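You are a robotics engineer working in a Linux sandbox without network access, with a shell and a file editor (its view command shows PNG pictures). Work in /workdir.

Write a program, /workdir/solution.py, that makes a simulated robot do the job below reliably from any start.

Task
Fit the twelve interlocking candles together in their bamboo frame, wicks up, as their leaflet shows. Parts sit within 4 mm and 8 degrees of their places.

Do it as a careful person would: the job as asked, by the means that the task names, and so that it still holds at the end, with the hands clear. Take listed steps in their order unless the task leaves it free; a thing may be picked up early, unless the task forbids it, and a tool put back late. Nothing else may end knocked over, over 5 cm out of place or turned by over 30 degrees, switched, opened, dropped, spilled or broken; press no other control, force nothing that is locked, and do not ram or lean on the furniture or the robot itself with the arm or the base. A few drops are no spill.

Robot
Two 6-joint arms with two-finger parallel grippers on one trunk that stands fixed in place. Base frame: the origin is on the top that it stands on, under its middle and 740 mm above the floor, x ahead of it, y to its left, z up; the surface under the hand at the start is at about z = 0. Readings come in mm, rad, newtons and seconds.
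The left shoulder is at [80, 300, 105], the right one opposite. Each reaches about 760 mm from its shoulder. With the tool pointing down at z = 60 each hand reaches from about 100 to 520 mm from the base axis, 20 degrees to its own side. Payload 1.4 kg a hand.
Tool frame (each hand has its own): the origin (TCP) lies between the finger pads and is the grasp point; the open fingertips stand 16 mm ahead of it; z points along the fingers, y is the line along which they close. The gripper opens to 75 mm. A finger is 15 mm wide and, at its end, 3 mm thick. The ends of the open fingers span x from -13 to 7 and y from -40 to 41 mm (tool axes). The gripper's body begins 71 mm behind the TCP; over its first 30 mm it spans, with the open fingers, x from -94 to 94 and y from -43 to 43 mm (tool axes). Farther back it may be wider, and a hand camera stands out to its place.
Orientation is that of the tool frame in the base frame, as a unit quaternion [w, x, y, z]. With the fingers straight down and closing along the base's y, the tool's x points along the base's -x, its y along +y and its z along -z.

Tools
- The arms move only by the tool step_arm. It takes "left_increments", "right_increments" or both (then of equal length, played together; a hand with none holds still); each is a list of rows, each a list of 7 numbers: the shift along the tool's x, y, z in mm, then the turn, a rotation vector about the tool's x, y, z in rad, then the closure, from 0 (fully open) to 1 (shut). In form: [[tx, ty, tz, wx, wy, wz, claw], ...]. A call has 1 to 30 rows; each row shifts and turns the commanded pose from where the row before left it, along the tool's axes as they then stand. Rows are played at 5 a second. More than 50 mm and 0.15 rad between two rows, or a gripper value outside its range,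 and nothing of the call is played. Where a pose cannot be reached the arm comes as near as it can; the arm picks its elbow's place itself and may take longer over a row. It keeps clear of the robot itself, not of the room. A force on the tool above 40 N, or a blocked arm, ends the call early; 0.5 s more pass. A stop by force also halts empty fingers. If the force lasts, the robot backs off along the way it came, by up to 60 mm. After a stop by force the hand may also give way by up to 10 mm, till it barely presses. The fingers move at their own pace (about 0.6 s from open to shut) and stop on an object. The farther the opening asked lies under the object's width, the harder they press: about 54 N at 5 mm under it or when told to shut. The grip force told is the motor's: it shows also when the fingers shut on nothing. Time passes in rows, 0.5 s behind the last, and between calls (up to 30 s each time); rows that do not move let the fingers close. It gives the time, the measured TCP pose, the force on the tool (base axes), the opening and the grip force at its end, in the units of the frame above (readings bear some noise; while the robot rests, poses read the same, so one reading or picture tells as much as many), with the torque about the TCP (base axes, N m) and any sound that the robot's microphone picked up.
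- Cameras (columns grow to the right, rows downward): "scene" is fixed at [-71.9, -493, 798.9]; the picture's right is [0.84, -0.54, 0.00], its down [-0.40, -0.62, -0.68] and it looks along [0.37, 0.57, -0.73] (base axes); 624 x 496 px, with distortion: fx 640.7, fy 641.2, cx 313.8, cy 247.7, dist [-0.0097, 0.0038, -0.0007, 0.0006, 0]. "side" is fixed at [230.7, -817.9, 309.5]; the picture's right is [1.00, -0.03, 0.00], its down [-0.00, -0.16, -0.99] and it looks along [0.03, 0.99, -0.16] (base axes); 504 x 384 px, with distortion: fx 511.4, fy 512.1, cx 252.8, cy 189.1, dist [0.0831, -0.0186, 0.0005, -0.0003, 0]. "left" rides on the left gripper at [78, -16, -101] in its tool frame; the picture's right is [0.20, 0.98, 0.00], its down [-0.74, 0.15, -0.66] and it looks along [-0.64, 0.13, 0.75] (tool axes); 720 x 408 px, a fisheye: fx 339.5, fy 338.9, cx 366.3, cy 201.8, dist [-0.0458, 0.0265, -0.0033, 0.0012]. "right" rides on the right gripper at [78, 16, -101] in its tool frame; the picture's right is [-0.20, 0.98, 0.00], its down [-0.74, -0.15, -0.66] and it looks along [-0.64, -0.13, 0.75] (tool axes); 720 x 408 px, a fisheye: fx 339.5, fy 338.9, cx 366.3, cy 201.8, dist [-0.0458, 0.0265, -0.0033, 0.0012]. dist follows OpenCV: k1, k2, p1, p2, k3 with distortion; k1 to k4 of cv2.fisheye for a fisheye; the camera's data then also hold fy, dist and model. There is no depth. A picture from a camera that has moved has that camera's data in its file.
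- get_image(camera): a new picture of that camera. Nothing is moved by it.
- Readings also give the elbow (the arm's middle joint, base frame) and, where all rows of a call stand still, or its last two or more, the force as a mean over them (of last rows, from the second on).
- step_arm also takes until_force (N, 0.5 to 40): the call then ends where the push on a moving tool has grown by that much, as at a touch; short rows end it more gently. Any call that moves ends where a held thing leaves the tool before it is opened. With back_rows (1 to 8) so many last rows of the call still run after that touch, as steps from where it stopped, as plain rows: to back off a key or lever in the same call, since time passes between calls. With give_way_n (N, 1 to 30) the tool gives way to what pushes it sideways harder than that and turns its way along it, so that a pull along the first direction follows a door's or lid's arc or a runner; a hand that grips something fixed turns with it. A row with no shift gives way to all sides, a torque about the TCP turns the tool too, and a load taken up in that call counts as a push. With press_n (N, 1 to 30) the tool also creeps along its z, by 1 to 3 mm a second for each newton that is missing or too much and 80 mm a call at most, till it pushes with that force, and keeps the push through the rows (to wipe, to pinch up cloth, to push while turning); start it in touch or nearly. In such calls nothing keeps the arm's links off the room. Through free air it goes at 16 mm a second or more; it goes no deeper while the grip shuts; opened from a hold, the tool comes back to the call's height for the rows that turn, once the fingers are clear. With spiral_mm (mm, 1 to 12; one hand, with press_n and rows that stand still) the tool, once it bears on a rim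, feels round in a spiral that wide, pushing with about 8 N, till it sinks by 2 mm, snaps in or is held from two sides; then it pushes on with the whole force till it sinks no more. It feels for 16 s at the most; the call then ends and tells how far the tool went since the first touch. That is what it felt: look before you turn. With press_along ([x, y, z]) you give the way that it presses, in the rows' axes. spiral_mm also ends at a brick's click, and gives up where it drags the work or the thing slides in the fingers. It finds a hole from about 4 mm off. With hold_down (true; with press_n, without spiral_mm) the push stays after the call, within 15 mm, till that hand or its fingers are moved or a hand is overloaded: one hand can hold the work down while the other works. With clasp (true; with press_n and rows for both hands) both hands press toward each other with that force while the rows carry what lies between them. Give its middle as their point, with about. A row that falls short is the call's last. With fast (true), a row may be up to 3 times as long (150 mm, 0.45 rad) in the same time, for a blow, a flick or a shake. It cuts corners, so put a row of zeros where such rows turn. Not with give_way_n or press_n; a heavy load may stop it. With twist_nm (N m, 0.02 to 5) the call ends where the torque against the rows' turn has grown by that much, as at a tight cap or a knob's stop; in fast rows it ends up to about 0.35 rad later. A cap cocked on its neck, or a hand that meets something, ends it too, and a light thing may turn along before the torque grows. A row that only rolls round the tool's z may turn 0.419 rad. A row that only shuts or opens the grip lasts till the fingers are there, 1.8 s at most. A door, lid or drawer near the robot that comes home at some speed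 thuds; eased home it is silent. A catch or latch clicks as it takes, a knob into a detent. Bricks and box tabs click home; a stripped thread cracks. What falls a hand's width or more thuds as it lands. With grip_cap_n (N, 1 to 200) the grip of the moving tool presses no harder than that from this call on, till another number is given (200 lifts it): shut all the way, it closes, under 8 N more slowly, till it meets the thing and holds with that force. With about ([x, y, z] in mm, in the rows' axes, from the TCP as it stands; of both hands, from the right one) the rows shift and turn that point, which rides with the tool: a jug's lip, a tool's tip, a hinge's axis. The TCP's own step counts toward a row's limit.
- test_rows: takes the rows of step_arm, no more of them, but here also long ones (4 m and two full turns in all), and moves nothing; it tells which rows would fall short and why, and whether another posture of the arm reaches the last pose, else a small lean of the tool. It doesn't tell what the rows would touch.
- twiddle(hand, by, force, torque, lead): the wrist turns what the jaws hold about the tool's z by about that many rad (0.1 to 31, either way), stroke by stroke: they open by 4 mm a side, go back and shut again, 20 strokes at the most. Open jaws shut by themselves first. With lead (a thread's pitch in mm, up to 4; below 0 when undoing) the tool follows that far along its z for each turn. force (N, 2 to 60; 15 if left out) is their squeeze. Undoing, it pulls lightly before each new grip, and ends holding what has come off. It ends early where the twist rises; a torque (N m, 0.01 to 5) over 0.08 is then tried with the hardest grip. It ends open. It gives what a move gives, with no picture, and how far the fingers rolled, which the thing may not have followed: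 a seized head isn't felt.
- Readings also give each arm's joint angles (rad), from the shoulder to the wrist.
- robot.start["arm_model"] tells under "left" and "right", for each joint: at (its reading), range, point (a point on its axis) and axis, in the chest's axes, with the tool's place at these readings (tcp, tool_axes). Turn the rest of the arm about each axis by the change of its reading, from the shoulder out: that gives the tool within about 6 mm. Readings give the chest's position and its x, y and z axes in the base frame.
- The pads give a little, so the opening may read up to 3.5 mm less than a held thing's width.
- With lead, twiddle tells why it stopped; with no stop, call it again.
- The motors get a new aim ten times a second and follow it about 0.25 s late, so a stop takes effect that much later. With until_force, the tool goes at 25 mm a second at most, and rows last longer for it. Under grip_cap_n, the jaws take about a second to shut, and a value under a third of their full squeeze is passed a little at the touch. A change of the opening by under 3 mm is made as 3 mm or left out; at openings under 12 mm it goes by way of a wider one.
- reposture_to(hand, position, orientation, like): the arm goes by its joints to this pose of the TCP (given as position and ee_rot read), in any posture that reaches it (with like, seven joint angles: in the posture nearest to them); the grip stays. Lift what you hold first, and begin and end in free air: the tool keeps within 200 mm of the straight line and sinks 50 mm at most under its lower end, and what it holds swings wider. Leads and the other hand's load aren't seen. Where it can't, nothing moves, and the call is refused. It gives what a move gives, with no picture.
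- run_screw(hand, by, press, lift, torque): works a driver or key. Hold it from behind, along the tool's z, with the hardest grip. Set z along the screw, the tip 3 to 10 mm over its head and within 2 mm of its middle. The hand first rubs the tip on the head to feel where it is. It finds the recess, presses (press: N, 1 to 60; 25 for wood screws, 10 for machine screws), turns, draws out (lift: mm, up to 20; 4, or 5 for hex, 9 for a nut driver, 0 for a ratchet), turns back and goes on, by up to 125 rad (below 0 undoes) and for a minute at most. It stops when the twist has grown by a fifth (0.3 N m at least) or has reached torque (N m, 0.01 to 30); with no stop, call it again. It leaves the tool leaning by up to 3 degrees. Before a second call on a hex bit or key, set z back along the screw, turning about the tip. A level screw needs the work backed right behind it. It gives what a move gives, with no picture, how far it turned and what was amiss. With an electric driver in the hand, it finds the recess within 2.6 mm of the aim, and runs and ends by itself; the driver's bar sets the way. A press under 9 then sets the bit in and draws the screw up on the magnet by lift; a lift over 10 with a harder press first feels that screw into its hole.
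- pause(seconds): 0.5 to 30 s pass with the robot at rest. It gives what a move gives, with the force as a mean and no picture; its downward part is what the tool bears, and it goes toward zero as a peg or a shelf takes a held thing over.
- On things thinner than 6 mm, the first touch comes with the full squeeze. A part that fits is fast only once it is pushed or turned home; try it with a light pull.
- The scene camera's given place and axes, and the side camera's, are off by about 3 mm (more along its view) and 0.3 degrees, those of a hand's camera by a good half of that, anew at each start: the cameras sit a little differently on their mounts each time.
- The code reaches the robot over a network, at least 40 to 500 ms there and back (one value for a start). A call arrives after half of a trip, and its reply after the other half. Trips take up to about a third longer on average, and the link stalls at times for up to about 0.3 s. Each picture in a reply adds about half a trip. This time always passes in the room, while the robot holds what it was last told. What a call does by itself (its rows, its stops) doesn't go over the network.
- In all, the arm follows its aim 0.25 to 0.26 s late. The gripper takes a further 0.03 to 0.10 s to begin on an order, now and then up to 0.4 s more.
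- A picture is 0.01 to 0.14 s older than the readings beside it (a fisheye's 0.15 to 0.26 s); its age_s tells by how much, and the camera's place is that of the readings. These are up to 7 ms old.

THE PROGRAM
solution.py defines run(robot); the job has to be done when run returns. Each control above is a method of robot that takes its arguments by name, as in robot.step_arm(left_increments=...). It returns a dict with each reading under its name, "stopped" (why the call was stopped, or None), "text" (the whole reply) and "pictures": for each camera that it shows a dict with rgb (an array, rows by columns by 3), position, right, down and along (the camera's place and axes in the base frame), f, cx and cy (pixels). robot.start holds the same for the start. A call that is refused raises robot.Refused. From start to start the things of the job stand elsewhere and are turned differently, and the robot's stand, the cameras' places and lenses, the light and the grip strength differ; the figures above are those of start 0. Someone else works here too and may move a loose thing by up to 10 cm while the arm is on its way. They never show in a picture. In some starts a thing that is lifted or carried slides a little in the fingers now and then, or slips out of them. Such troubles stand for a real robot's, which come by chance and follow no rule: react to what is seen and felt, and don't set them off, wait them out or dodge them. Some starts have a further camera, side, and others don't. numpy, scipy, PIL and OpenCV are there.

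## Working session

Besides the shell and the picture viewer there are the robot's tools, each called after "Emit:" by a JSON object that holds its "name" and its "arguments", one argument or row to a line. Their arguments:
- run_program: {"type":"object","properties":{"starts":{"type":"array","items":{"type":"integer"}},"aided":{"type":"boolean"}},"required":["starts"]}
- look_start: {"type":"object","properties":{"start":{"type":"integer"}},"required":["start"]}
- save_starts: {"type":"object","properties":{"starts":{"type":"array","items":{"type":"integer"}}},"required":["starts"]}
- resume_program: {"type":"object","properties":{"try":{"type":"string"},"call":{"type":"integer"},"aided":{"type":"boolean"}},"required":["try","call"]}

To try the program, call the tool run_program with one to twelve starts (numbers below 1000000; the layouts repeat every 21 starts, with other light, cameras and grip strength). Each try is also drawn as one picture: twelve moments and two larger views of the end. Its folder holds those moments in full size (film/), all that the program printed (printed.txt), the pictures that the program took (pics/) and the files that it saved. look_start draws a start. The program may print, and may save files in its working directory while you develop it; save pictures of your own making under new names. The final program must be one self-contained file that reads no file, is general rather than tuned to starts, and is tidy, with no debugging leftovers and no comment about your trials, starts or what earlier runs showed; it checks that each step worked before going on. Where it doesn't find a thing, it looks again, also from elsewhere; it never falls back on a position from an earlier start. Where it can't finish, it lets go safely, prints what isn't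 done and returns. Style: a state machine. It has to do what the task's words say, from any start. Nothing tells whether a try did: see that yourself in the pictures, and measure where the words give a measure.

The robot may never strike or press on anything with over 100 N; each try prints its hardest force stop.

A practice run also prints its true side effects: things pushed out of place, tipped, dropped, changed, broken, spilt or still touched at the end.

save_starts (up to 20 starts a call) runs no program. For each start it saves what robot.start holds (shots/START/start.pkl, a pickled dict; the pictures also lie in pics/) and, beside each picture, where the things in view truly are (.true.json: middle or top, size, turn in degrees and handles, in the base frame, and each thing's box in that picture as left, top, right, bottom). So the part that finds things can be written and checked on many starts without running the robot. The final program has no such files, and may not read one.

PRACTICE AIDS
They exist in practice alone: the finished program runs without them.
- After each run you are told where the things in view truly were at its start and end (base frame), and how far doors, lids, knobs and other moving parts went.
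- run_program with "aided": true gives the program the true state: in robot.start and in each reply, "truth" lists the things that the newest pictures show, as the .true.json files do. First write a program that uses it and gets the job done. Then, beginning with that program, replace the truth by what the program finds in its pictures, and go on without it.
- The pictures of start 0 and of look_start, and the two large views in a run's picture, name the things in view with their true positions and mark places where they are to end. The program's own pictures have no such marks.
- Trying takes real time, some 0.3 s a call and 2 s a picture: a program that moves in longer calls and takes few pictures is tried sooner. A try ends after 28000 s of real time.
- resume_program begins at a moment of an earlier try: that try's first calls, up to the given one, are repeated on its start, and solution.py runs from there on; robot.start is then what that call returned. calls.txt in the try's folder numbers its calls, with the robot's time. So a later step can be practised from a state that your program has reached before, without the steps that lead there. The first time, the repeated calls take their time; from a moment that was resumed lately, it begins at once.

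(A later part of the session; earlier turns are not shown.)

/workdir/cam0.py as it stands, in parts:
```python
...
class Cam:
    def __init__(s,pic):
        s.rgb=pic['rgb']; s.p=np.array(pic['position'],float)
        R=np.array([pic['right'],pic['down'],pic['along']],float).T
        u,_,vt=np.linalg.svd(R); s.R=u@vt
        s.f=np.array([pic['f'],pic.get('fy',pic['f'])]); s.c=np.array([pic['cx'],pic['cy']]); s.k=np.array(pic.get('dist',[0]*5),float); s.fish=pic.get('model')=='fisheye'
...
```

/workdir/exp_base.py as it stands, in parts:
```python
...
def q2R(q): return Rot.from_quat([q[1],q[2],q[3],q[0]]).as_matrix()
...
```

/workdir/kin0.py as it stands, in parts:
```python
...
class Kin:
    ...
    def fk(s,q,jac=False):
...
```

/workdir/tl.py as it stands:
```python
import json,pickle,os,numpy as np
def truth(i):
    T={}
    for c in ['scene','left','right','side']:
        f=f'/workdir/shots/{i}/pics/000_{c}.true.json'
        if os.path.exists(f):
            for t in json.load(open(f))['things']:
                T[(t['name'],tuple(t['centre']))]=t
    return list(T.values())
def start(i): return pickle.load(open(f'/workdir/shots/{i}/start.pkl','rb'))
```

View /workdir/v/a.png

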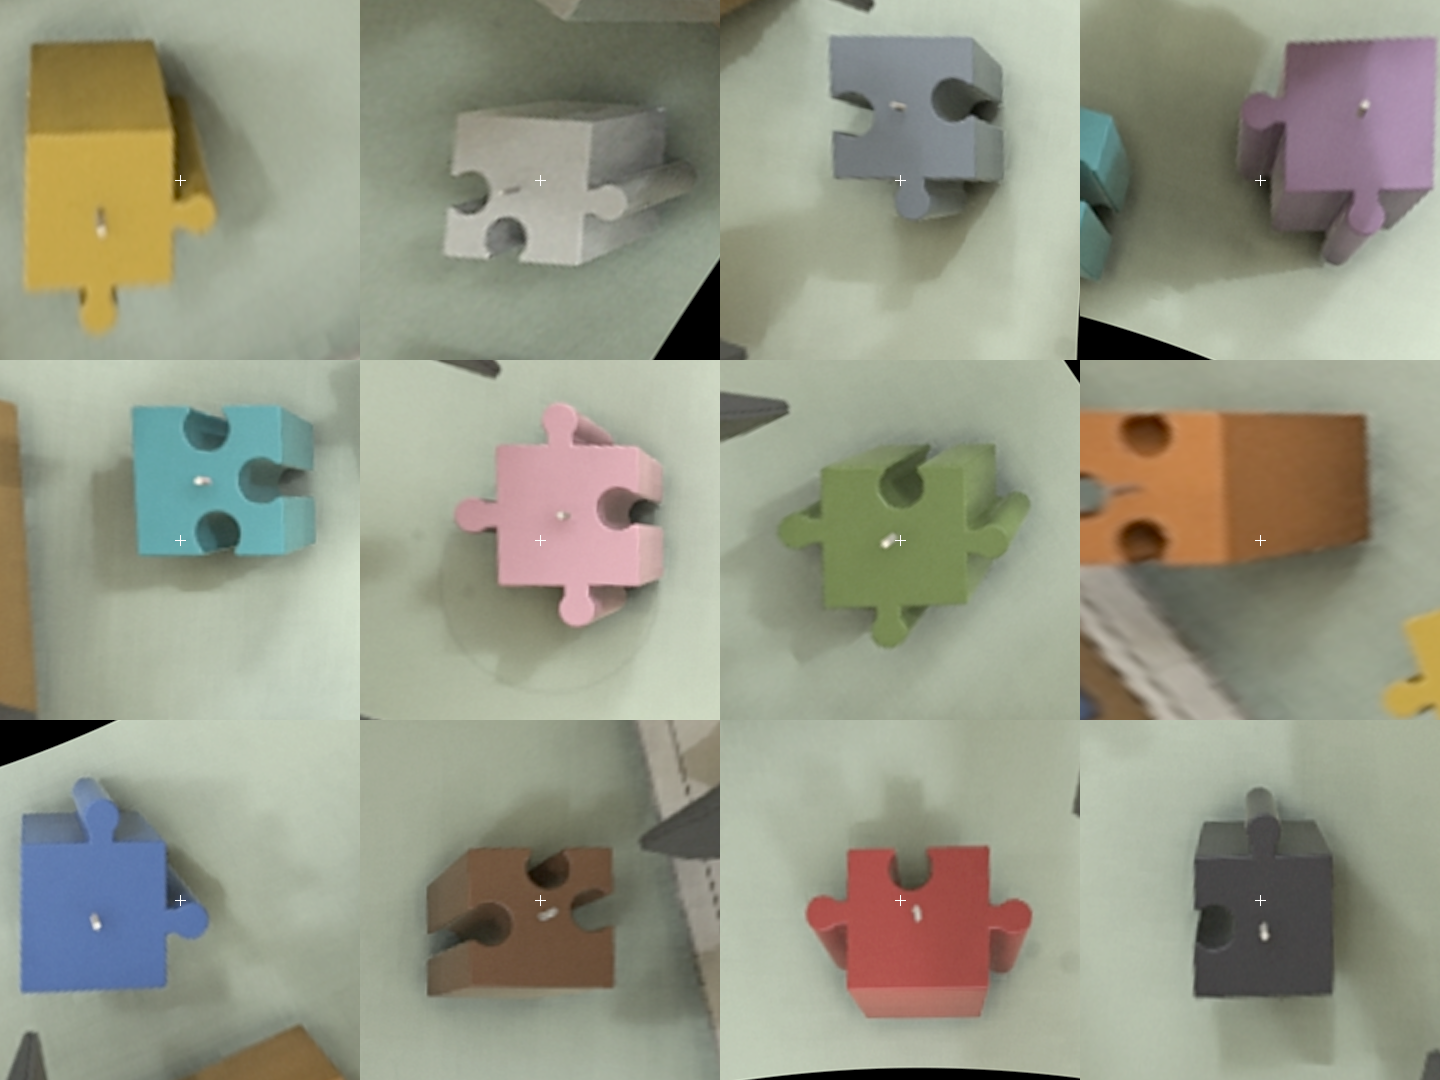

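```bash
cd /workdir; cat > src/a_head.py <<'E'
"""Fits twelve interlocking candles into their bamboo frame, in the leaflet's order.

Lengths are in mm and angles in rad. A pose is a 4 x 4 matrix. The joints' readings are only
good to some degrees, so every fine move is steered by fitting the known outlines of the
frame and the candles to the pictures of the hand cameras.
"""
import itertools
import math

import cv2
import numpy as np
from scipy import ndimage

DEG = math.pi / 180
UP = np.array([0.0, 0.0, 1.0])


# ---------------------------------------------------------------- poses

def rotation(vector):
    return cv2.Rodrigues(np.asarray(vector, float))[0]


def rotation_vector(matrix):
    skew = np.array([matrix[2, 1] - matrix[1, 2], matrix[0, 2] - matrix[2, 0], matrix[1, 0] - matrix[0, 1]]) / 2
    sine, cosine = np.linalg.norm(skew), (np.trace(matrix) - 1) / 2
    if cosine < -0.99:
        return cv2.Rodrigues(np.ascontiguousarray(matrix))[0].ravel()
    return skew * (math.atan2(sine, cosine) / sine if sine > 1e-9 else 1.0)


def pose(position=(0, 0, 0), axes=None):
    result = np.eye(4)
    result[:3, 3] = position
    if axes is not None:
        u, _, vt = np.linalg.svd(axes)
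        result[:3, :3] = u @ vt
    return result


def turn(axis, angle):
    result = np.eye(4)
    result[:3, :3] = rotation(np.eye(3)["xyz".index(axis)] * angle)
    return result


def flat_pose(x, y, yaw, z=0.0):
    return pose((x, y, z)) @ turn("z", yaw)


def inverse(p):
    result = np.eye(4)
    result[:3, :3] = p[:3, :3].T
    result[:3, 3] = -p[:3, :3].T @ p[:3, 3]
    return result


def apply(p, points):
    return np.asarray(points, float) @ p[:3, :3].T + p[:3, 3]


def nudged(p, step):
    """The pose shifted by step[:3] and turned about its own origin by step[3:], both in base axes."""
    result = p.copy()
    result[:3, :3] = rotation(step[3:]) @ p[:3, :3]
    result[:3, 3] += step[:3]
    return result


def difference(to, start):
    """The step that nudges start onto to."""
    return np.r_[to[:3, 3] - start[:3, 3], rotation_vector(to[:3, :3] @ start[:3, :3].T)]


def raised(p, height):
    return pose((0, 0, height)) @ p


def yaw_of(p):
    return math.atan2(p[1, 0] - p[0, 1], p[0, 0] + p[1, 1])


def tilt_of(p):
    return math.acos(np.clip(p[2, 2], -1, 1))


def wrap(angle):
    return (angle + math.pi) % (2 * math.pi) - math.pi


def unit(vectors):
    return vectors / (np.linalg.norm(vectors, axis=-1, keepdims=True) + 1e-12)

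E
cat > src/b_parts.py <<'E'

# ---------------------------------------------------------------- the parts

PITCH, HALF, HEIGHT = 36.0, 17.5, 34.0
KNOB_AT, KNOB_RADIUS, KNOB_NECK = 23.5, 4.5, 3.0
SOCKET_AT, SOCKET_RADIUS, SOCKET_MOUTH = 12.5, 5.6, 4.1
FRAME_OUTER, FRAME_INNER, FRAME_HEIGHT, FRAME_FLOOR = (84.5, 66.5), (72.5, 54.5), 26.0, 6.0

# The leaflet's picture from above, row by row, which is also the order of its steps. The sides are
# right, up, left, down: a knob (+1), a socket (-1) or flat (0), and its place along x or y.
CANDLES = {
    "yellow": ((+1, -1.0), (0, 0.0), (0, 0.0), (+1, -0.3)),
    "white": ((+1, -2.0), (0, 0.0), (-1, -1.0), (-1, -2.0)),
    "grey": ((-1, 1.8), (0, 0.0), (-1, -2.0), (+1, 2.0)),
    "purple": ((0, 0.0), (0, 0.0), (+1, 1.8), (+1, 1.2)),
    "teal": ((-1, 0.0), (-1, -0.3), (0, 0.0), (-1, 2.0)),
    "pink": ((-1, 1.8), (+1, -2.0), (+1, 0.0), (+1, 1.8)),
    "green": ((+1, -1.5), (-1, 2.0), (+1, 1.8), (+1, -1.8)),
    "orange": ((0, 0.0), (-1, 1.2), (-1, -1.5), (-1, 0.0)),
    "blue": ((+1, -1.1), (+1, 2.0), (0, 0.0), (0, 0.0)),
    "brown": ((-1, 1.6), (-1, 1.8), (-1, -1.1), (0, 0.0)),
    "red": ((+1, 0.0), (-1, -1.8), (+1, 1.6), (0, 0.0)),
    "black": ((0, 0.0), (+1, 0.0), (-1, 0.0), (0, 0.0)),
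}
ORDER = list(CANDLES)


def slot(name):
    """A candle's place in the frame's own axes."""
    row, column = divmod(ORDER.index(name), 4)
    return pose(((column - 1.5) * PITCH, (1 - row) * PITCH, FRAME_FLOOR))


def line_points(a, b, spacing):
    """Points along a straight edge, kept off its ends, and the edge's direction at each."""
    a, b = np.array(a, float), np.array(b, float)
    length = np.linalg.norm(b - a)
    margin = min(0.9, length / 2) / length
    share = np.linspace(margin, 1 - margin, max(1, int(length / spacing)))
    return a + share[:, None] * (b - a), np.tile((b - a) / length, (len(share), 1))


class Shape:
    """A solid in its own axes: points on its edges, and a test of what lies inside it."""

    def __init__(self, edges):
        self.points, self.tangents = (np.vstack(part) for part in zip(*edges))

    def edge_points(self, eye):
        return self.points, self.tangents

    def hides(self, eye, points):
        """Which points lie behind this solid, seen from the eye (all in its own axes)."""
        rays = eye - points
        length = np.linalg.norm(rays, axis=1)
        rays = rays / length[:, None]
        with np.errstate(divide="ignore", invalid="ignore"):
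            first, second = (self.box[0] - points) / rays, (self.box[1] - points) / rays
        enter = np.maximum(np.nanmax(np.minimum(first, second), axis=1), 0.0)
        leave = np.minimum(np.nanmin(np.maximum(first, second), axis=1), length)
        near = np.flatnonzero(leave > enter)
        hidden = np.zeros(len(points), bool)
        if len(near):
            along = enter[near, None] + (leave - enter)[near, None] * np.linspace(0, 1, self.probes)
            hidden[near] = (self.distance(points[near, None] + along[..., None] * rays[near, None]) < -0.15).any(axis=1)
        return hidden


class CandleShape(Shape):
    probes = 24

    def __init__(self, sides):
        self.sides, self.knobs = sides, []
        flat, outline = [], []
        for index, (kind, offset) in enumerate(sides):
            axes = rotation(UP * index * math.pi / 2)[:2, :2]
            along = offset if index in (0, 3) else -offset
            corners = [(HALF, -HALF), (HALF, HALF)]
            if kind:
                at, radius, neck = (KNOB_AT, KNOB_RADIUS, KNOB_NECK) if kind > 0 else (SOCKET_AT, SOCKET_RADIUS, SOCKET_MOUTH)
                span = math.pi - math.asin(neck / radius)
                angle = np.linspace(-span, span, 19)
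                arc = np.c_[at + kind * radius * np.cos(angle), along + radius * np.sin(angle)]
                flat.append((arc[1:-1] @ axes.T, np.c_[-kind * np.sin(angle), np.cos(angle)][1:-1] @ axes.T))
                corners[1:1] = [(HALF, along - neck), (HALF, along + neck)]
                outline.append(np.vstack([corners[:2], arc, corners[2:3]]) @ axes.T)
                if kind > 0:
                    self.knobs.append(axes @ (at, along))
            else:
                outline.append(np.array(corners[:1]) @ axes.T)
            flat += [line_points(axes @ a, axes @ b, 1.5) for a, b in zip(corners[::2], corners[1::2])]
        self.outline = np.vstack(outline)
        self.rim, self.rim_tangents = (np.vstack(part) for part in zip(*flat))
        edges = [(np.c_[self.rim, np.full(len(self.rim), z)], np.c_[self.rim_tangents, np.zeros(len(self.rim))])
                 for z in (HEIGHT, 0.0)]
        edges += [line_points((x, y, 0), (x, y, HEIGHT), 2.5) for x in (-HALF, HALF) for y in (-HALF, HALF)]
        super().__init__(edges)
        self.box = np.array([np.r_[self.outline.min(axis=0), 0.0], np.r_[self.outline.max(axis=0), HEIGHT]])
        inside = np.zeros((801, 801), np.uint8)
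        cv2.fillPoly(inside, [np.round((self.outline + 40) * 160).astype(np.int32)], 1, shift=4)
        self.field = (ndimage.distance_transform_edt(1 - inside) - ndimage.distance_transform_edt(inside)) / 10 + 0.05

    def edge_points(self, eye):
        """The fixed edges, and the lines along which the eye's rays graze the knobs."""
        edges = [(self.points, self.tangents)]
        for centre in self.knobs:
            way = eye[:2] - centre
            if np.linalg.norm(way) > 2 * KNOB_RADIUS:
                for sign in (-1, 1):
                    angle = math.atan2(way[1], way[0]) + sign * math.acos(KNOB_RADIUS / np.linalg.norm(way))
                    out = np.array([math.cos(angle), math.sin(angle)])
                    if out @ unit(centre) > -0.55:
                        x, y = centre + KNOB_RADIUS * out
                        edges.append(line_points((x, y, 0), (x, y, HEIGHT), 2.5))
        return tuple(np.vstack(part) for part in zip(*edges))

    def distance(self, points):
        """Roughly how far the points lie outside the candle; below zero inside."""
        flat = np.clip(points[..., :2], -40, 40)
        cell = np.round((flat + 40) * 10).astype(int)
        beside = self.field[cell[..., 1], cell[..., 0]] + np.linalg.norm(points[..., :2] - flat, axis=-1)
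        return np.maximum(beside, np.abs(points[..., 2] - HEIGHT / 2) - HEIGHT / 2)


class FrameShape(Shape):
    probes = 40

    def __init__(self):
        edges = []
        for (x, y), low in ((FRAME_OUTER, 0.0), (FRAME_INNER, FRAME_FLOOR)):
            corners = [(x, -y), (x, y), (-x, y), (-x, -y)]
            for a, b in zip(corners, corners[1:] + corners[:1]):
                edges += [line_points((*a, z), (*b, z), 3.0) for z in (FRAME_HEIGHT, low)]
                edges.append(line_points((*a, low), (*a, FRAME_HEIGHT), 3.0))
        super().__init__(edges)
        self.box = np.array([(-FRAME_OUTER[0], -FRAME_OUTER[1], 0.0), (*FRAME_OUTER, FRAME_HEIGHT)])

    def distance(self, points):
        flat, z = np.abs(points[..., :2]), points[..., 2]
        outside = np.maximum((flat - FRAME_OUTER).max(axis=-1), np.abs(z - FRAME_HEIGHT / 2) - FRAME_HEIGHT / 2)
        return np.maximum(outside, np.minimum((FRAME_INNER - flat).min(axis=-1), z - FRAME_FLOOR))


class Body:
    """A part, and where it is believed to be in the base frame (None while it is not found)."""

    def __init__(self, name, shape, where=None):
        self.name, self.shape, self.pose = name, shape, where

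    def at(self, where):
        return Body(self.name, self.shape, where)

    def middle(self):
        return apply(self.pose, (0, 0, self.shape.box[1, 2] / 2))

    def distance(self, points):
        return self.shape.distance(apply(inverse(self.pose), points))

E
cat > src/c_view.py <<'E'

# ---------------------------------------------------------------- pictures and edge fits

def sample(image, pixels):
    """The image's values at these pixels (an array of any shape by 2)."""
    flat = pixels.reshape(-1, 2).astype(np.float32)
    count = len(flat)
    flat = np.vstack([flat, np.zeros((-count % 512 or 512, 2), np.float32)]).reshape(-1, 512, 2)
    values = cv2.remap(image, flat, None, cv2.INTER_LINEAR, borderMode=cv2.BORDER_REPLICATE)
    return values.reshape(-1, *image.shape[2:])[:count].reshape(pixels.shape[:-1] + image.shape[2:])


class View:
    """One picture with its camera."""

    def __init__(self, picture):
        self.image = picture["rgb"].astype(np.float32)
        self.pose = pose(picture["position"], np.array([picture["right"], picture["down"], picture["along"]], float).T)
        self.focal = np.array([picture["f"], picture.get("fy", picture["f"])], float)
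        self.centre = np.array([picture["cx"], picture["cy"]], float)
        self.fisheye = picture.get("model") == "fisheye"
        self.dist = np.array(picture.get("dist", [0.0] * 5), float)
        self.usable = np.zeros(self.image.shape[:2], np.uint8)
        self.usable[3:-3, 3:-3] = 1
        if self.fisheye:
            rows, columns = np.indices(self.usable.shape)
            self.usable[np.hypot(columns - self.centre[0], rows - self.centre[1]) > 1.02 * self.focal[0]] = 0

    @property
    def eye(self):
        return self.pose[:3, 3]

    def pixels_of(self, local):
        """Pixels of points given in the camera's own axes."""
        x, y, z = local[..., 0], local[..., 1], local[..., 2]
        k = self.dist
        if self.fisheye:
            radius = np.hypot(x, y) + 1e-9
            angle = np.minimum(np.arctan2(radius, z), 1.5)
            a2 = angle * angle
            gain = angle * (1 + a2 * (k[0] + a2 * (k[1] + a2 * (k[2] + a2 * k[3])))) / radius
            return np.stack([x * gain, y * gain], -1) * self.focal + self.centre
        z = np.maximum(z, 0.5 * np.hypot(x, y) + 1e-9)
        x, y = x / z, y / z
        r2 = x * x + y * y
        gain = 1 + r2 * (k[0] + r2 * (k[1] + r2 * k[4]))
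        return np.stack([x * gain + 2 * k[2] * x * y + k[3] * (r2 + 2 * x * x),
                         y * gain + 2 * k[3] * x * y + k[2] * (r2 + 2 * y * y)], -1) * self.focal + self.centre

    def project(self, points):
        return self.pixels_of((points - self.eye) @ self.pose[:3, :3])

    def rays(self, pixels):
        matrix = np.array([[self.focal[0], 0, self.centre[0]], [0, self.focal[1], self.centre[1]], [0, 0, 1]])
        undistort = cv2.fisheye.undistortPoints if self.fisheye else cv2.undistortPoints
        flat = undistort(np.asarray(pixels, float).reshape(-1, 1, 2), matrix, self.dist).reshape(-1, 2)
        return unit(np.c_[flat, np.ones(len(flat))] @ self.pose[:3, :3].T)

    def on_level(self, pixels, z):
        """Where the pixels' rays meet the level plane at this height."""
        rays = self.rays(pixels)
        return self.eye + rays * ((z - self.eye[2]) / np.minimum(rays[:, 2:], -1e-3))

    def shows(self, pixels):
        """Which pixels lie in the picture, clear of the camera's own gripper."""
        column = np.clip(np.round(pixels[..., 0]), 0, self.usable.shape[1] - 1).astype(int)
        row = np.clip(np.round(pixels[..., 1]), 0, self.usable.shape[0] - 1).astype(int)
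        return self.usable[row, column] > 0


def visible_edges(view, body, others):
    """The body's edge points (own axes) that the view shows, with their tangents."""
    points, tangents = body.shape.edge_points(apply(inverse(body.pose), view.eye))
    world = apply(body.pose, points)
    ahead = unit(world - view.eye)
    keep = view.shows(view.project(world)) & (np.linalg.norm(np.cross(ahead, tangents @ body.pose[:3, :3].T), axis=1) > 0.25)
    for other in [body] + [b for b in others if b is not body]:
        if keep.any():
            into = inverse(other.pose)
            keep[keep] = ~other.shape.hides(apply(into, view.eye), apply(into, world[keep]))
    return points[keep], tangents[keep]


def image_edges(view, body, points, tangents):
    """Pixels of edge points, the edge's normal there, and how far a shift of the point moves it along that normal."""
    world = apply(body.pose, points)
    pixels = view.project(world)
    slopes = (view.project(world[:, None] + 0.05 * np.eye(3)) - pixels[:, None]) / 0.05
    along = unit(np.einsum("nk,nkd->nd", tangents @ body.pose[:3, :3].T, slopes))
    normals = np.c_[along[:, 1], -along[:, 0]]
    return world, pixels, normals, np.einsum("nkd,nd->nk", slopes, normals)


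def find_edges(view, pixels, normals, reach):
    """Looks along each normal for the likeliest colour step. Gives its offset in pixels and its strength, 0 to 1."""
    steps = np.arange(-reach - 3, reach + 3.01, 0.5)
    sideways = np.c_[-normals[:, 1], normals[:, 0]]
    line = pixels[:, None] + steps[:, None] * normals[:, None]
    profile = sum(sample(view.image, line + shift * sideways[:, None]) for shift in (-1.0, 0.0, 1.0)) / 3
    slope = np.linalg.norm(ndimage.gaussian_filter1d(profile, 1.3, axis=1, order=1), axis=2) * 2
    before, middle, after = slope[:, :-2], slope[:, 1:-1], slope[:, 2:]
    offsets = steps[1:-1] + 0.25 * (before - after) / np.minimum(before - 2 * middle + after, -1e-6)
    strength = middle ** 2 / (middle ** 2 + 6.0 ** 2)
    peak = (middle >= before) & (middle > after) & (np.abs(offsets) <= reach)
    merit = np.where(peak, strength * middle ** 0.25 * np.exp(-0.5 * np.minimum((offsets / (0.6 * reach)) ** 2, 50)), 0.0)
    best = merit.argmax(axis=1)[:, None]
    pick = lambda values: np.take_along_axis(values, best, axis=1)[:, 0]
    found = pick(merit) > 0
    return np.where(found, pick(offsets), 0.0), np.where(found, pick(strength), 0.0)


def spread(shift, tilt, yaw=None, rise=None):
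    """How far a pose may be off: along x, y, z and about x, y, z."""
    return np.array([shift, shift, shift if rise is None else rise, tilt, tilt, tilt if yaw is None else yaw], float)


def standing(shift, yaw):
    return spread(shift, 0.0, yaw, 0.0)


FIXED = np.zeros(6)


class Fit:
    """Moves bodies and the camera, each within its spread, until the bodies' edges lie on the picture's.

    Afterwards support[name] is the share of a body's visible edge points that lie on an edge, count[name]
    their number, and doubt[name] (also for "camera") the covariance that is left of its pose.
    """

    def __init__(self, view, bodies, spreads, camera_spread=FIXED, others=(), reaches=(6, 4, 3, 2, 1.5, 1.5), priors=None):
        self.view, self.bodies = view, bodies
        movers = bodies + [view]
        spreads = np.concatenate(list(spreads) + [camera_spread])
        free = spreads > 0
        priors = priors or [mover.pose.copy() for mover in movers]
        for index, reach in enumerate(reaches):
            if index in (0, 2, 4):
                edges = [visible_edges(view, body, bodies + list(others)) for body in bodies]
            jacobian, offsets, strength, owner = self.measure(edges, reach)
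            pulled = np.concatenate([difference(prior, mover.pose) for prior, mover in zip(priors, movers)])[free]
            stiffness = spreads[free] ** -2.0
            jacobian, step = jacobian[:, free], np.zeros(free.sum())
            for cut in (1.5 * reach, reach, 0.6 * reach):
                misfit = (offsets - jacobian @ step) / cut
                weight = strength * np.maximum(1 - misfit ** 2, 0) ** 2 / (0.4 * reach) ** 2
                normal = jacobian.T @ (weight[:, None] * jacobian) + np.diag(stiffness)
                step = np.linalg.solve(normal, jacobian.T @ (weight * offsets) + stiffness * pulled)
            self.misfit = offsets - jacobian @ step
            full = np.zeros(len(free))
            full[free] = step
            for mover, part in zip(movers, full.reshape(-1, 6)):
                mover.pose = nudged(mover.pose, part)
        covariance = np.zeros((len(free), len(free)))
        covariance[np.ix_(free, free)] = np.linalg.inv(normal)
        names = [body.name for body in bodies]
        self.doubt = {name: covariance[6 * i:6 * i + 6, 6 * i:6 * i + 6] for i, name in enumerate(names + ["camera"])}
        on_edge = (np.abs(self.misfit) < 0.7) * np.minimum(2 * strength, 1)
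        self.count = {name: int((owner == i).sum()) for i, name in enumerate(names)}
        self.support = {name: on_edge[owner == i].sum() / max(self.count[name], 1) for i, name in enumerate(names)}
        self.edges, self.strength, self.owner = edges, strength, owner

    def measure(self, edges, reach):
        view, parts = self.view, []
        for index, (body, (points, tangents)) in enumerate(zip(self.bodies, edges)):
            world, pixels, normals, slopes = image_edges(view, body, points, tangents)
            jacobian = np.zeros((len(points), 6 * len(self.bodies) + 6))
            jacobian[:, 6 * index:6 * index + 6] = np.c_[slopes, np.cross(world - body.pose[:3, 3], slopes)]
            jacobian[:, -6:] = -np.c_[slopes, np.cross(world - view.eye, slopes)]
            parts.append((jacobian, pixels, normals, np.full(len(points), index)))
        jacobian, pixels, normals, owner = (np.concatenate(part) for part in zip(*parts))
        if not len(owner):
            return jacobian, np.zeros(0), np.zeros(0), owner
        return (jacobian, *find_edges(view, pixels, normals, reach), owner)

E
cat > dev.py <<'E'
import glob,pickle,json,sys
for f in sorted(glob.glob('/workdir/src/[a-y]_*.py')): exec(compile(open(f).read(),f,'exec'))
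from tl import truth,start
np.set_printoptions(precision=2,suppress=True,linewidth=170)
SH={n:CandleShape(s) for n,s in CANDLES.items()}; SH['frame']=FrameShape()
def true_bodies(tr):
    out={}
    for t in tr:
        n=t['name'].split()[0]; n='frame' if n=='bamboo' else n
        if n in SH and ('candle' in t['name']):
            P=flat_pose(*t['centre'][:2],t['yaw']*DEG,t['centre'][2]-(13 if n=='frame' else 17))
            out[n]=Body(n,SH[n],P@pose(np.r_[-SH[n].box.mean(0)[:2],0]))
    return out
def draw(view,bodies,scale=2,crop=None,col=(0,255,0),im=None):
    if im is None: im=cv2.resize(view.image[:,:,::-1].astype(np.uint8),None,fx=scale,fy=scale,interpolation=cv2.INTER_CUBIC)
    for b in bodies:
        p,_=visible_edges(view,b,bodies)
        for u in view.project(apply(b.pose,p)): cv2.circle(im,tuple(np.round(((u+.5)*scale-.5)*16).astype(int)),10,col,-1,cv2.LINE_AA,4)
    if crop: im=im[crop[1]*scale:crop[3]*scale,crop[0]*scale:crop[2]*scale]
    return im
def grid(t,n):
    t=list(t)+[t[0]*0]*(-len(t)%n); return np.vstack([np.hstack(t[i:i+n]) for i in range(0,len(t),n)])
def loadpic(f):
    d=json.load(open(f+'.json')); d['rgb']=cv2.imread(f+'.png')[:,:,::-1].copy(); return d
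E
cat > t1.py <<'E'
from dev import *
import time
L=pickle.load(open('runs/004_start0/log.pkl','rb')); pics=[l for l in L if l['kind']=='pic']
def coarse(v,bodies):
    # brute-force camera turn on oriented gradients
    g=cv2.GaussianBlur(v.image,(0,0),2.0); gx=cv2.Sobel(g,-1,1,0)/8; gy=cv2.Sobel(g,-1,0,1)/8
    P=[];N=[]
    for b in bodies:
        w,px,n,_=image_edges(v,b,*visible_edges(v,b,bodies)); P.append(w[::2]);N.append(n[::2])
    P=np.vstack(P);N=np.vstack(N); best=(0,None); P0=v.pose.copy(); c=np.zeros(6)
    for rng,st in ((7,0.7),(1,0.25)):
      for a in np.arange(-rng,rng+.01,st):
        for b in np.arange(-rng,rng+.01,st):
          for r in ((-3,0,3) if rng>2 else (-1,0,1)):
            s=c+np.r_[0,0,0,P0[:3,:3]@np.array([a,b,r])*DEG]; v.pose=nudged(P0,s); px=v.project(P)
            m=np.linalg.norm(sample(gx,px)*N[:,:1]+sample(gy,px)*N[:,1:],axis=1); sc=(m/(m+5)).mean()
            if sc>best[0]: best=(sc,s)
      c=best[1]
    v.pose=nudged(P0,c)
def mask(v):
    cv2.fillPoly(v.usable,[np.array([(277,128),(262,134),(125,275),(175,408),(530,408),(580,345),(466,160),(450,162),(432,330),(252,345)])],0)
if __name__=='__main__':
  out=[];tiles=[]
  for i,l in enumerate(pics):
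    if 36<i: break
    v=View(l['pic']); mask(v); P0=v.pose.copy(); B=true_bodies(truth(0))
    bs=[b for b in B.values() if np.linalg.norm(b.middle()-v.eye)<(330 if b.name=='frame' else 260) and len(visible_edges(v,b,[])[0])>40]
    t=time.time(); coarse(v,bs); t1=time.time()
    f=Fit(v,bs,[standing(.4,.4*DEG)]*len(bs),spread(15,6*DEG),reaches=(8,8,6,6,4,3,2,1.5,1.5))
    d=difference(v.pose,P0)
    print(i,l['tag'],d[:3],d[3:]/DEG,{k:round(s,2) for k,s in f.support.items()},round(time.time()-t1,2))
    out.append((i,v.pose,{b.name:b.pose for b in bs}))
    if i in (5,10,16,25,34,36): tiles.append(draw(v,bs,2,(120,0,600,260)))
  cv2.imwrite('v/a.png',grid(tiles,2)); pickle.dump(out,open('v/fits4.pkl','wb'))
E
python3 t1.py 2>&1 | sed 's/np.float64//g'
```

```text
0 black [ 7.34 -2.57  5.76] [ 1.78  3.18 -0.12] {'red': np.float32(0.85), 'black': np.float32(0.87)} 0.02
1 black [ 7.6  -2.5   4.23] [ 0.52  3.5  -0.05] {'pink': np.float32(0.91), 'black': np.float32(0.83)} 0.02
2 black [ 6.92 -4.1   1.43] [-1.    3.24 -0.01] {'black': np.float32(0.87)} 0.01
3 red [7.37 1.97 5.94] [ 3.72  0.75 -0.04] {'grey': np.float32(0.89), 'pink': np.float32(0.86), 'red': np.float32(0.78)} 0.04
4 red [6.51 1.77 4.01] [ 3.07  1.7  -0.27] {'grey': np.float32(0.93), 'pink': np.float32(0.85), 'red': np.float32(0.92), 'black': np.float32(0.8)} 0.04
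5 red [ 6.37  1.55 -1.3 ] [ 2.19  2.51 -0.16] {'frame': np.float32(1.0), 'grey': np.float32(0.76), 'pink': np.float32(0.93), 'red': np.float32(0.88), 'black': np.float32(0.64)} 0.04
6 grey [8.35 2.99 5.03] [ 4.17 -0.07  0.04] {'frame': np.float32(0.75), 'grey': np.float32(0.8), 'pink': np.float32(0.83), 'blue': np.float32(0.81)} 0.05
7 grey [4.18 4.29 0.8 ] [ 2.94 -0.8   0.46] {'frame': np.float32(0.41), 'grey': np.float32(0.65), 'pink': np.float32(0.72), 'blue': np.float32(0.75)} 0.05
8 grey [-1.36  1.49 -1.74] [ 3.53 -1.32 -0.5 ] {'frame': np.float32(0.39), 'grey': np.float32(0.61), 'pink': np.float32(0.31), 'red': np.float32(0.73)} 0.05
9 pink [ 6.61 -0.01  5.29] [ 3.35  1.57 -0.13] {'frame': np.float32(0.7), 'grey': np.float32(0.87), 'pink': np.float32(0.81), 'brown': np.float32(0.93)} 0.04
10 pink [ 6.95 -0.67  3.41] [ 3.05  2.03 -0.27] {'frame': np.float32(0.69), 'pink': np.float32(0.85), 'brown': np.float32(0.79)} 0.04
11 pink [ 6.3  -0.42 -2.01] [2.51 2.72 0.  ] {'yellow': np.float32(0.78), 'pink': np.float32(0.84), 'red': np.float32(0.92)} 0.02
12 green [ 8.15 -3.77  5.93] [1.25 3.6  0.14] {'green': np.float32(0.76), 'brown': np.float32(0.88)} 0.02
13 green [ 7.71 -5.98  1.62] [ 0.93  3.44 -0.16] {'green': np.float32(0.7), 'brown': np.float32(0.86)} 0.02
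14 brown [ 5.27 -2.37  3.27] [2.64 2.11 0.26] {'frame': np.float32(0.85), 'yellow': np.float32(0.87), 'brown': np.float32(0.7)} 0.03
15 brown [ 6.25 -2.82  1.89] [2.54 2.49 0.03] {'yellow': np.float32(0.84), 'green': np.float32(0.88), 'brown': np.float32(0.76)} 0.03
16 yellow [ 6.09 -2.07  1.76] [2.84 2.18 0.1 ] {'frame': np.float32(0.92), 'yellow': np.float32(0.84), 'green': np.float32(0.89), 'brown': np.float32(0.75)} 0.04
17 yellow [ 6.39 -0.11  2.07] [2.76 2.09 0.2 ] {'frame': np.float32(0.86), 'yellow': np.float32(0.85), 'green': np.float32(0.91), 'brown': np.float32(0.76)} 0.03
18 orange [ 6.45 -0.09  2.38] [2.79 1.98 0.22] {'frame': np.float32(0.77), 'yellow': np.float32(0.86), 'green': np.float32(0.95), 'brown': np.float32(0.77)} 0.04
19 orange [7.11 0.86 1.73] [2.86 2.11 0.18] {'frame': np.float32(0.77), 'yellow': np.float32(0.85), 'green': np.float32(0.93), 'brown': np.float32(0.79)} 0.04
20 blue [8.74 2.97 3.99] [ 4.3  -1.64 -0.26] {'frame': np.float32(0.75), 'teal': np.float32(0.92), 'blue': np.float32(0.77)} 0.04
21 blue [8.36 2.47 1.43] [ 4.51 -0.87 -0.22] {'frame': np.float32(0.68), 'grey': np.float32(0.93), 'purple': np.float32(0.79), 'teal': np.float32(0.9), 'blue': np.float32(0.68)} 0.06
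22 blue [ 7.97  4.04 -5.14] [ 4.45 -0.17 -0.19] {'frame': np.float32(0.69), 'grey': np.float32(0.78), 'purple': np.float32(0.72), 'teal': np.float32(0.91), 'blue': np.float32(0.8)} 0.05
23 teal [7.91 4.45 1.79] [ 4.21 -2.    0.33] {'frame': np.float32(0.79), 'purple': np.float32(0.83), 'teal': np.float32(0.83)} 0.03
24 teal [-0.29  1.33  1.51] [ 5.09 -3.4   0.98] {'frame': np.float32(0.39), 'purple': np.float32(0.72), 'teal': np.float32(0.53)} 0.05
25 teal [ 0.86  2.88 -7.29] [ 4.3  -2.58 -1.36] {'frame': np.float32(0.35), 'teal': np.float32(0.33), 'blue': np.float32(0.56)} 0.04
26 purple [ 9.38  4.2  -0.43] [ 4.03 -2.3   0.1 ] {'purple': np.float32(0.76)} 0.01
27 purple [ 8.95  4.01 -1.01] [ 3.69 -2.1  -0.3 ] {'frame': np.float32(0.67), 'purple': np.float32(0.73), 'teal': np.float32(0.8)} 0.03
28 purple [ 8.87  4.17 -0.86] [ 3.66 -2.12 -0.29] {'frame': np.float32(0.7), 'purple': np.float32(0.72), 'teal': np.float32(0.79)} 0.03
29 white [ 9.08  4.14 -0.97] [ 3.66 -2.08 -0.31] {'frame': np.float32(0.72), 'purple': np.float32(0.72), 'teal': np.float32(0.8)} 0.03
30 white [ 9.03  4.23 -1.04] [ 3.62 -2.1  -0.3 ] {'frame': np.float32(0.7), 'purple': np.float32(0.73), 'teal': np.float32(0.84)} 0.03
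31 frame [ 7.39 -1.22  1.09] [5.14 1.28 0.87] {'frame': np.float32(0.55), 'yellow': np.float32(0.32), 'white': np.float32(0.78), 'grey': np.float32(0.15)} 0.05
32 frame [ 6.49  2.26 -4.28] [3.99 0.1  0.2 ] {'frame': np.float32(0.75), 'yellow': np.float32(0.81)} 0.03
33 frame [8.42 1.75 0.49] [ 4.27  0.31 -0.02] {'frame': np.float32(0.73), 'yellow': np.float32(0.94), 'teal': np.float32(0.92), 'pink': np.float32(0.86)} 0.05
34 frame [8.52 2.79 2.07] [ 4.87 -0.41  0.11] {'frame': np.float32(0.73), 'white': np.float32(0.88), 'teal': np.float32(0.87), 'blue': np.float32(0.84)} 0.05
35 frame [4.3  0.33 1.46] [5.5  1.45 0.68] {'frame': np.float32(0.44), 'yellow': np.float32(0.27), 'white': np.float32(0.64), 'grey': np.float32(0.18)} 0.05
36 step0 [1.99 0.2  1.39] [5.56 0.74 0.75] {'frame': np.float32(0.46), 'yellow': np.float32(0.31), 'white': np.float32(0.63), 'grey': np.float32(0.19)} 0.05
```

View /workdir/v/a.png

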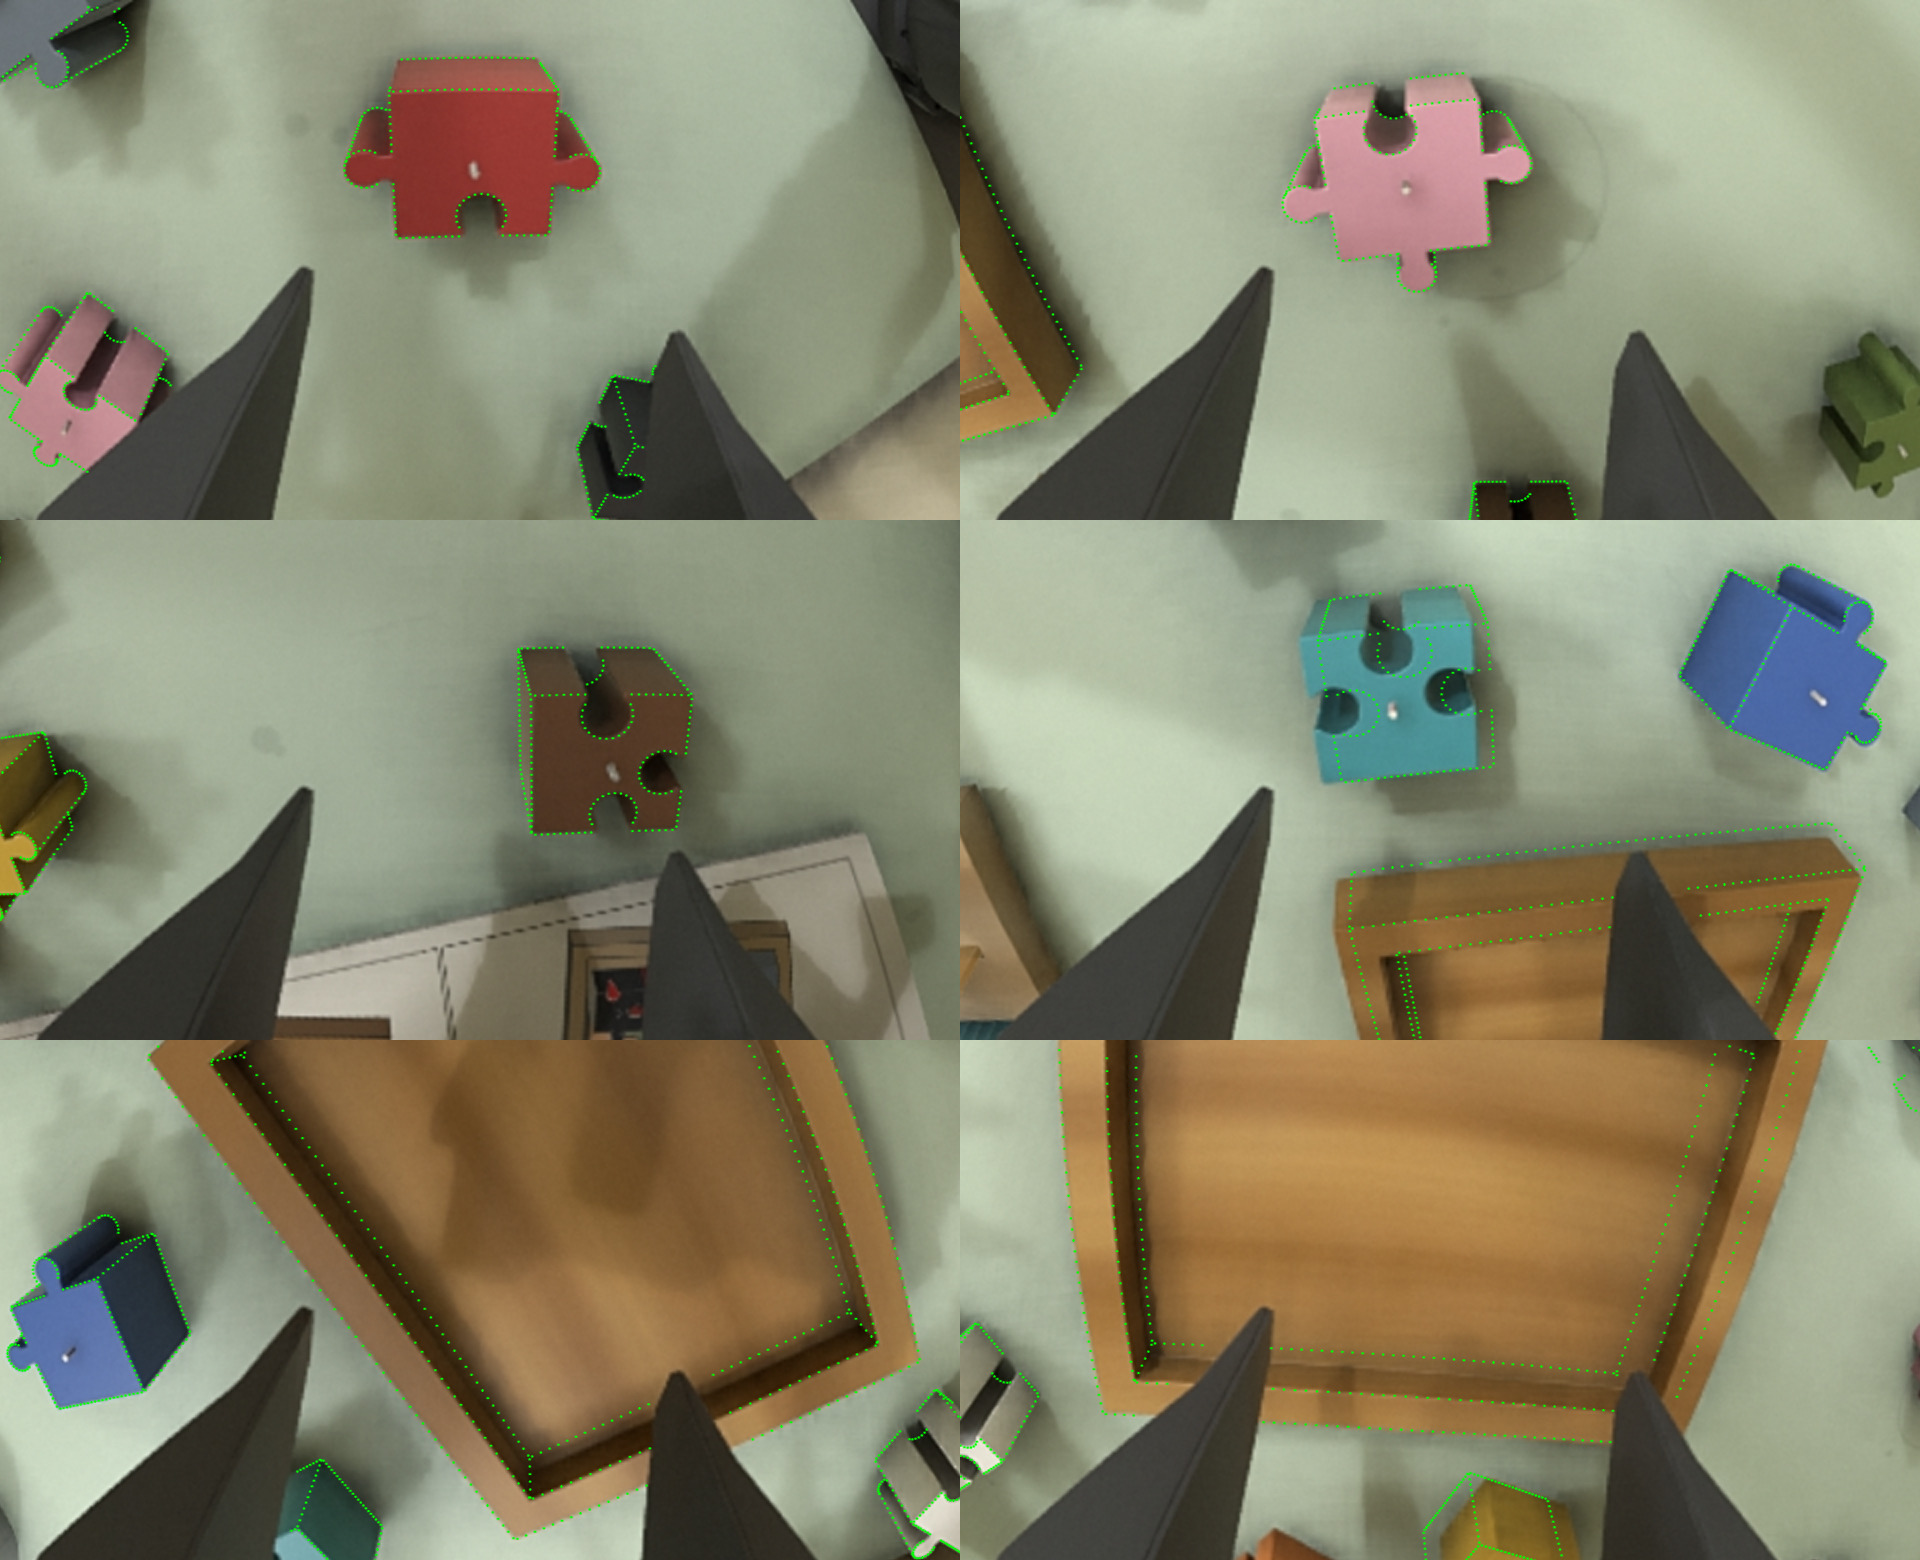

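```bash
cd /workdir; cat > t2.py <<'E'
from dev import *
from t1 import mask,pics
from kin0 import Kin,J
from scipy.optimize import least_squares
K=Kin(start(0),'left')
F=pickle.load(open('v/fits4.pkl','rb'))
bad={7,8,24,25,31,35,36}
def pred(x,l):
    q=np.array(l['r']['left_joint angles'])[J]; p,R,Jm=K.fk(q,True); T=pose(p,R)
    dq=x[:6].copy()
    if len(x)>9:
        g=[-(np.cross(Jm[3:,j],np.array([0,0,1.]))@np.array([0,0,0]))+Jm[2,j]/300 for j in range(6)]
        dq=dq+np.r_[0,x[9]*g[1],x[10]*g[2],x[11]*g[3],x[12]*g[4],0]
    p2,R2=K.fk(q+dq); return pose(p2,R2)@inverse(T)@View0[id(l)]@pose(x[6:9])
View0={id(l):View(l['pic']).pose for l in pics}
def solve(F,n):
    def res(x): return np.concatenate([difference(P,pred(x,pics[i]))*[1,1,1,200,200,200] for i,P,_ in F]+[x[:6]/0.05,x[6:9]/2,x[9:]/0.03])
    s=least_squares(res,np.zeros(n),loss='soft_l1'); r=s.fun[:6*len(F)].reshape(-1,6)
    print('x',s.x[:6]/DEG,s.x[6:9],s.x[9:]/DEG,'rms',r.std(0)/[1,1,1,200*DEG,200*DEG,200*DEG]); return s.x,r
x,r=solve([f for f in F if f[0] not in bad],9)
out=[]
for i,l in enumerate(pics):
    v=View(l['pic']); mask(v); v.pose=pred(x,l); B=true_bodies(truth(0))
    bs=[b for b in B.values() if np.linalg.norm(b.middle()-v.eye)<(330 if b.name=='frame' else 260) and len(visible_edges(v,b,[])[0])>40]
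    f=Fit(v,bs,[standing(.4,.4*DEG)]*len(bs),spread(5,2*DEG),reaches=(8,6,4,3,2,1.5,1.5))
    if min(f.support.values())<.55: print(i,f.support)
    out.append((i,v.pose,{b.name:b.pose for b in bs}))
pickle.dump(out,open('v/fits4b.pkl','wb'))
x,r=solve(out[:37],9); x,r=solve(out[:37],13)
r=np.array([difference(P,pred(x,pics[i])) for i,P,_ in out[36:]]); 
tcp=[]
for i,P,_ in out[36:]:
    l=pics[i]; from exp_base import q2R
    T=pose(l['r']['left_position'],q2R(l['r']['left_ee_rot'])); M=inverse(View0[id(l)])@T
    d=difference(P@M,pred(x,l)@M); tcp.append(np.r_[d[:3],d[3:]/DEG])
print(np.array(tcp)[::3]); print(np.std(tcp,0))
E
python3 t2.py 2>&1 | sed 's/np.float..//g'
```

```text
x [-0.8   2.08 -1.91  2.88  2.18 -0.78] [-2.91  1.95  0.91] [] rms [1.91 5.35 2.64 0.6  0.19 0.17]
0 {'red': (0.86413175), 'black': (0.34742662)}
1 {'black': (0.2606283)}
2 {'black': (0.16820996)}
3 {'grey': (0.34404013), 'pink': (0.31641784), 'red': (0.30892655)}
6 {'frame': (0.6201903), 'grey': (0.29012737), 'pink': (0.21554145), 'blue': (0.39278767)}
11 {'pink': (0.33043656), 'brown': (0.459774), 'red': (0.19705015)}
12 {'pink': (0.4212983), 'green': (0.19224356), 'brown': (0.24908933)}
13 {'green': (0.12883629), 'brown': (0.19396006)}
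14 {'frame': (0.773632), 'green': (0.12836638), 'brown': (0.12761502)}
15 {'yellow': (0.2812244), 'green': (0.13152498), 'brown': (0.14014563)}
16 {'frame': (0.75464356), 'yellow': (0.22465907), 'green': (0.20265135), 'brown': (0.13454382)}
17 {'frame': (0.77836525), 'yellow': (0.20846793), 'green': (0.18810652), 'brown': (0.1506012)}
18 {'frame': (0.81030244), 'yellow': (0.18817864), 'green': (0.25033113), 'brown': (0.18905795)}
19 {'frame': (0.55756056), 'yellow': (0.21342053), 'green': (0.5520884), 'brown': (0.20948623)}
20 {'frame': (0.7340481), 'blue': (0.2622656)}
21 {'frame': (0.49846077), 'grey': (0.19383132), 'purple': (0.32861865), 'teal': (0.24029581), 'blue': (0.22382173)}
22 {'frame': (0.5785302), 'grey': (0.8173711), 'teal': (0.37229136), 'blue': (0.34209314)}
23 {'frame': (0.5275046), 'purple': (0.25602552), 'teal': (0.22775193)}
26 {'purple': (0.2583072), 'teal': (0.3614174)}
27 {'frame': (0.5914132), 'purple': (0.2436425), 'teal': (0.3317837)}
28 {'frame': (0.57537556), 'purple': (0.227833), 'teal': (0.3239874)}
29 {'frame': (0.5855187), 'purple': (0.23921706), 'teal': (0.34032586)}
30 {'frame': (0.6744037), 'purple': (0.28227797), 'teal': (0.36467034)}
x [-0.76  2.67 -2.33  2.78  2.2  -0.59] [-1.03  2.12 -2.48] [] rms [2.89 3.34 3.88 1.08 1.02 0.75]
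x [-0.77  3.1  -2.22  2.61  2.22 -0.6 ] [-0.98  2.62 -3.46] [ 0.34 -0.09 -0.54 -1.07] rms [2.88 3.35 3.84 1.11 0.98 0.76]
[[-0.58 -1.38  1.7   0.53 -0.05 -0.1 ]
 [-0.93 -2.16  1.59  0.45 -0.05 -0.13]
 [-0.76 -1.82  1.57  0.48 -0.06 -0.01]
 [ 0.26 -0.19  0.92  0.62  0.07  0.13]
 [ 0.4   0.08  1.3   0.59  0.04  0.1 ]
 [ 0.37  0.36  1.07  0.59  0.04  0.12]
 [-0.3  -1.14  1.63  0.47 -0.1  -0.06]
 [-1.22 -1.68  1.45  0.56 -0.05 -0.15]
 [-1.32 -1.59  1.26  0.59  0.08 -0.1 ]
 [-0.52 -0.96  1.48  0.53 -0.02  0.03]
 [ 0.71 -0.36  1.83  0.45 -0.08  0.17]
 [ 0.65 -0.23  1.73  0.45 -0.11  0.13]
 [ 0.63 -0.43  1.76  0.45 -0.09  0.13]
 [-0.87 -1.2   1.    0.57  0.02 -0.09]
 [-0.78 -1.77  0.91  0.53 -0.02 -0.1 ]
 [-0.55 -1.57  1.2   0.52 -0.03 -0.05]
 [-0.92 -1.22  1.45  0.53 -0.   -0.04]
 [-1.2  -1.39  1.4   0.56  0.04 -0.1 ]
 [-0.79 -0.76  1.04  0.57  0.11 -0.06]
 [-0.79 -1.3   1.15  0.55 -0.   -0.07]]
[0.65 0.66 0.33 0.05 0.06 0.1 ]
```

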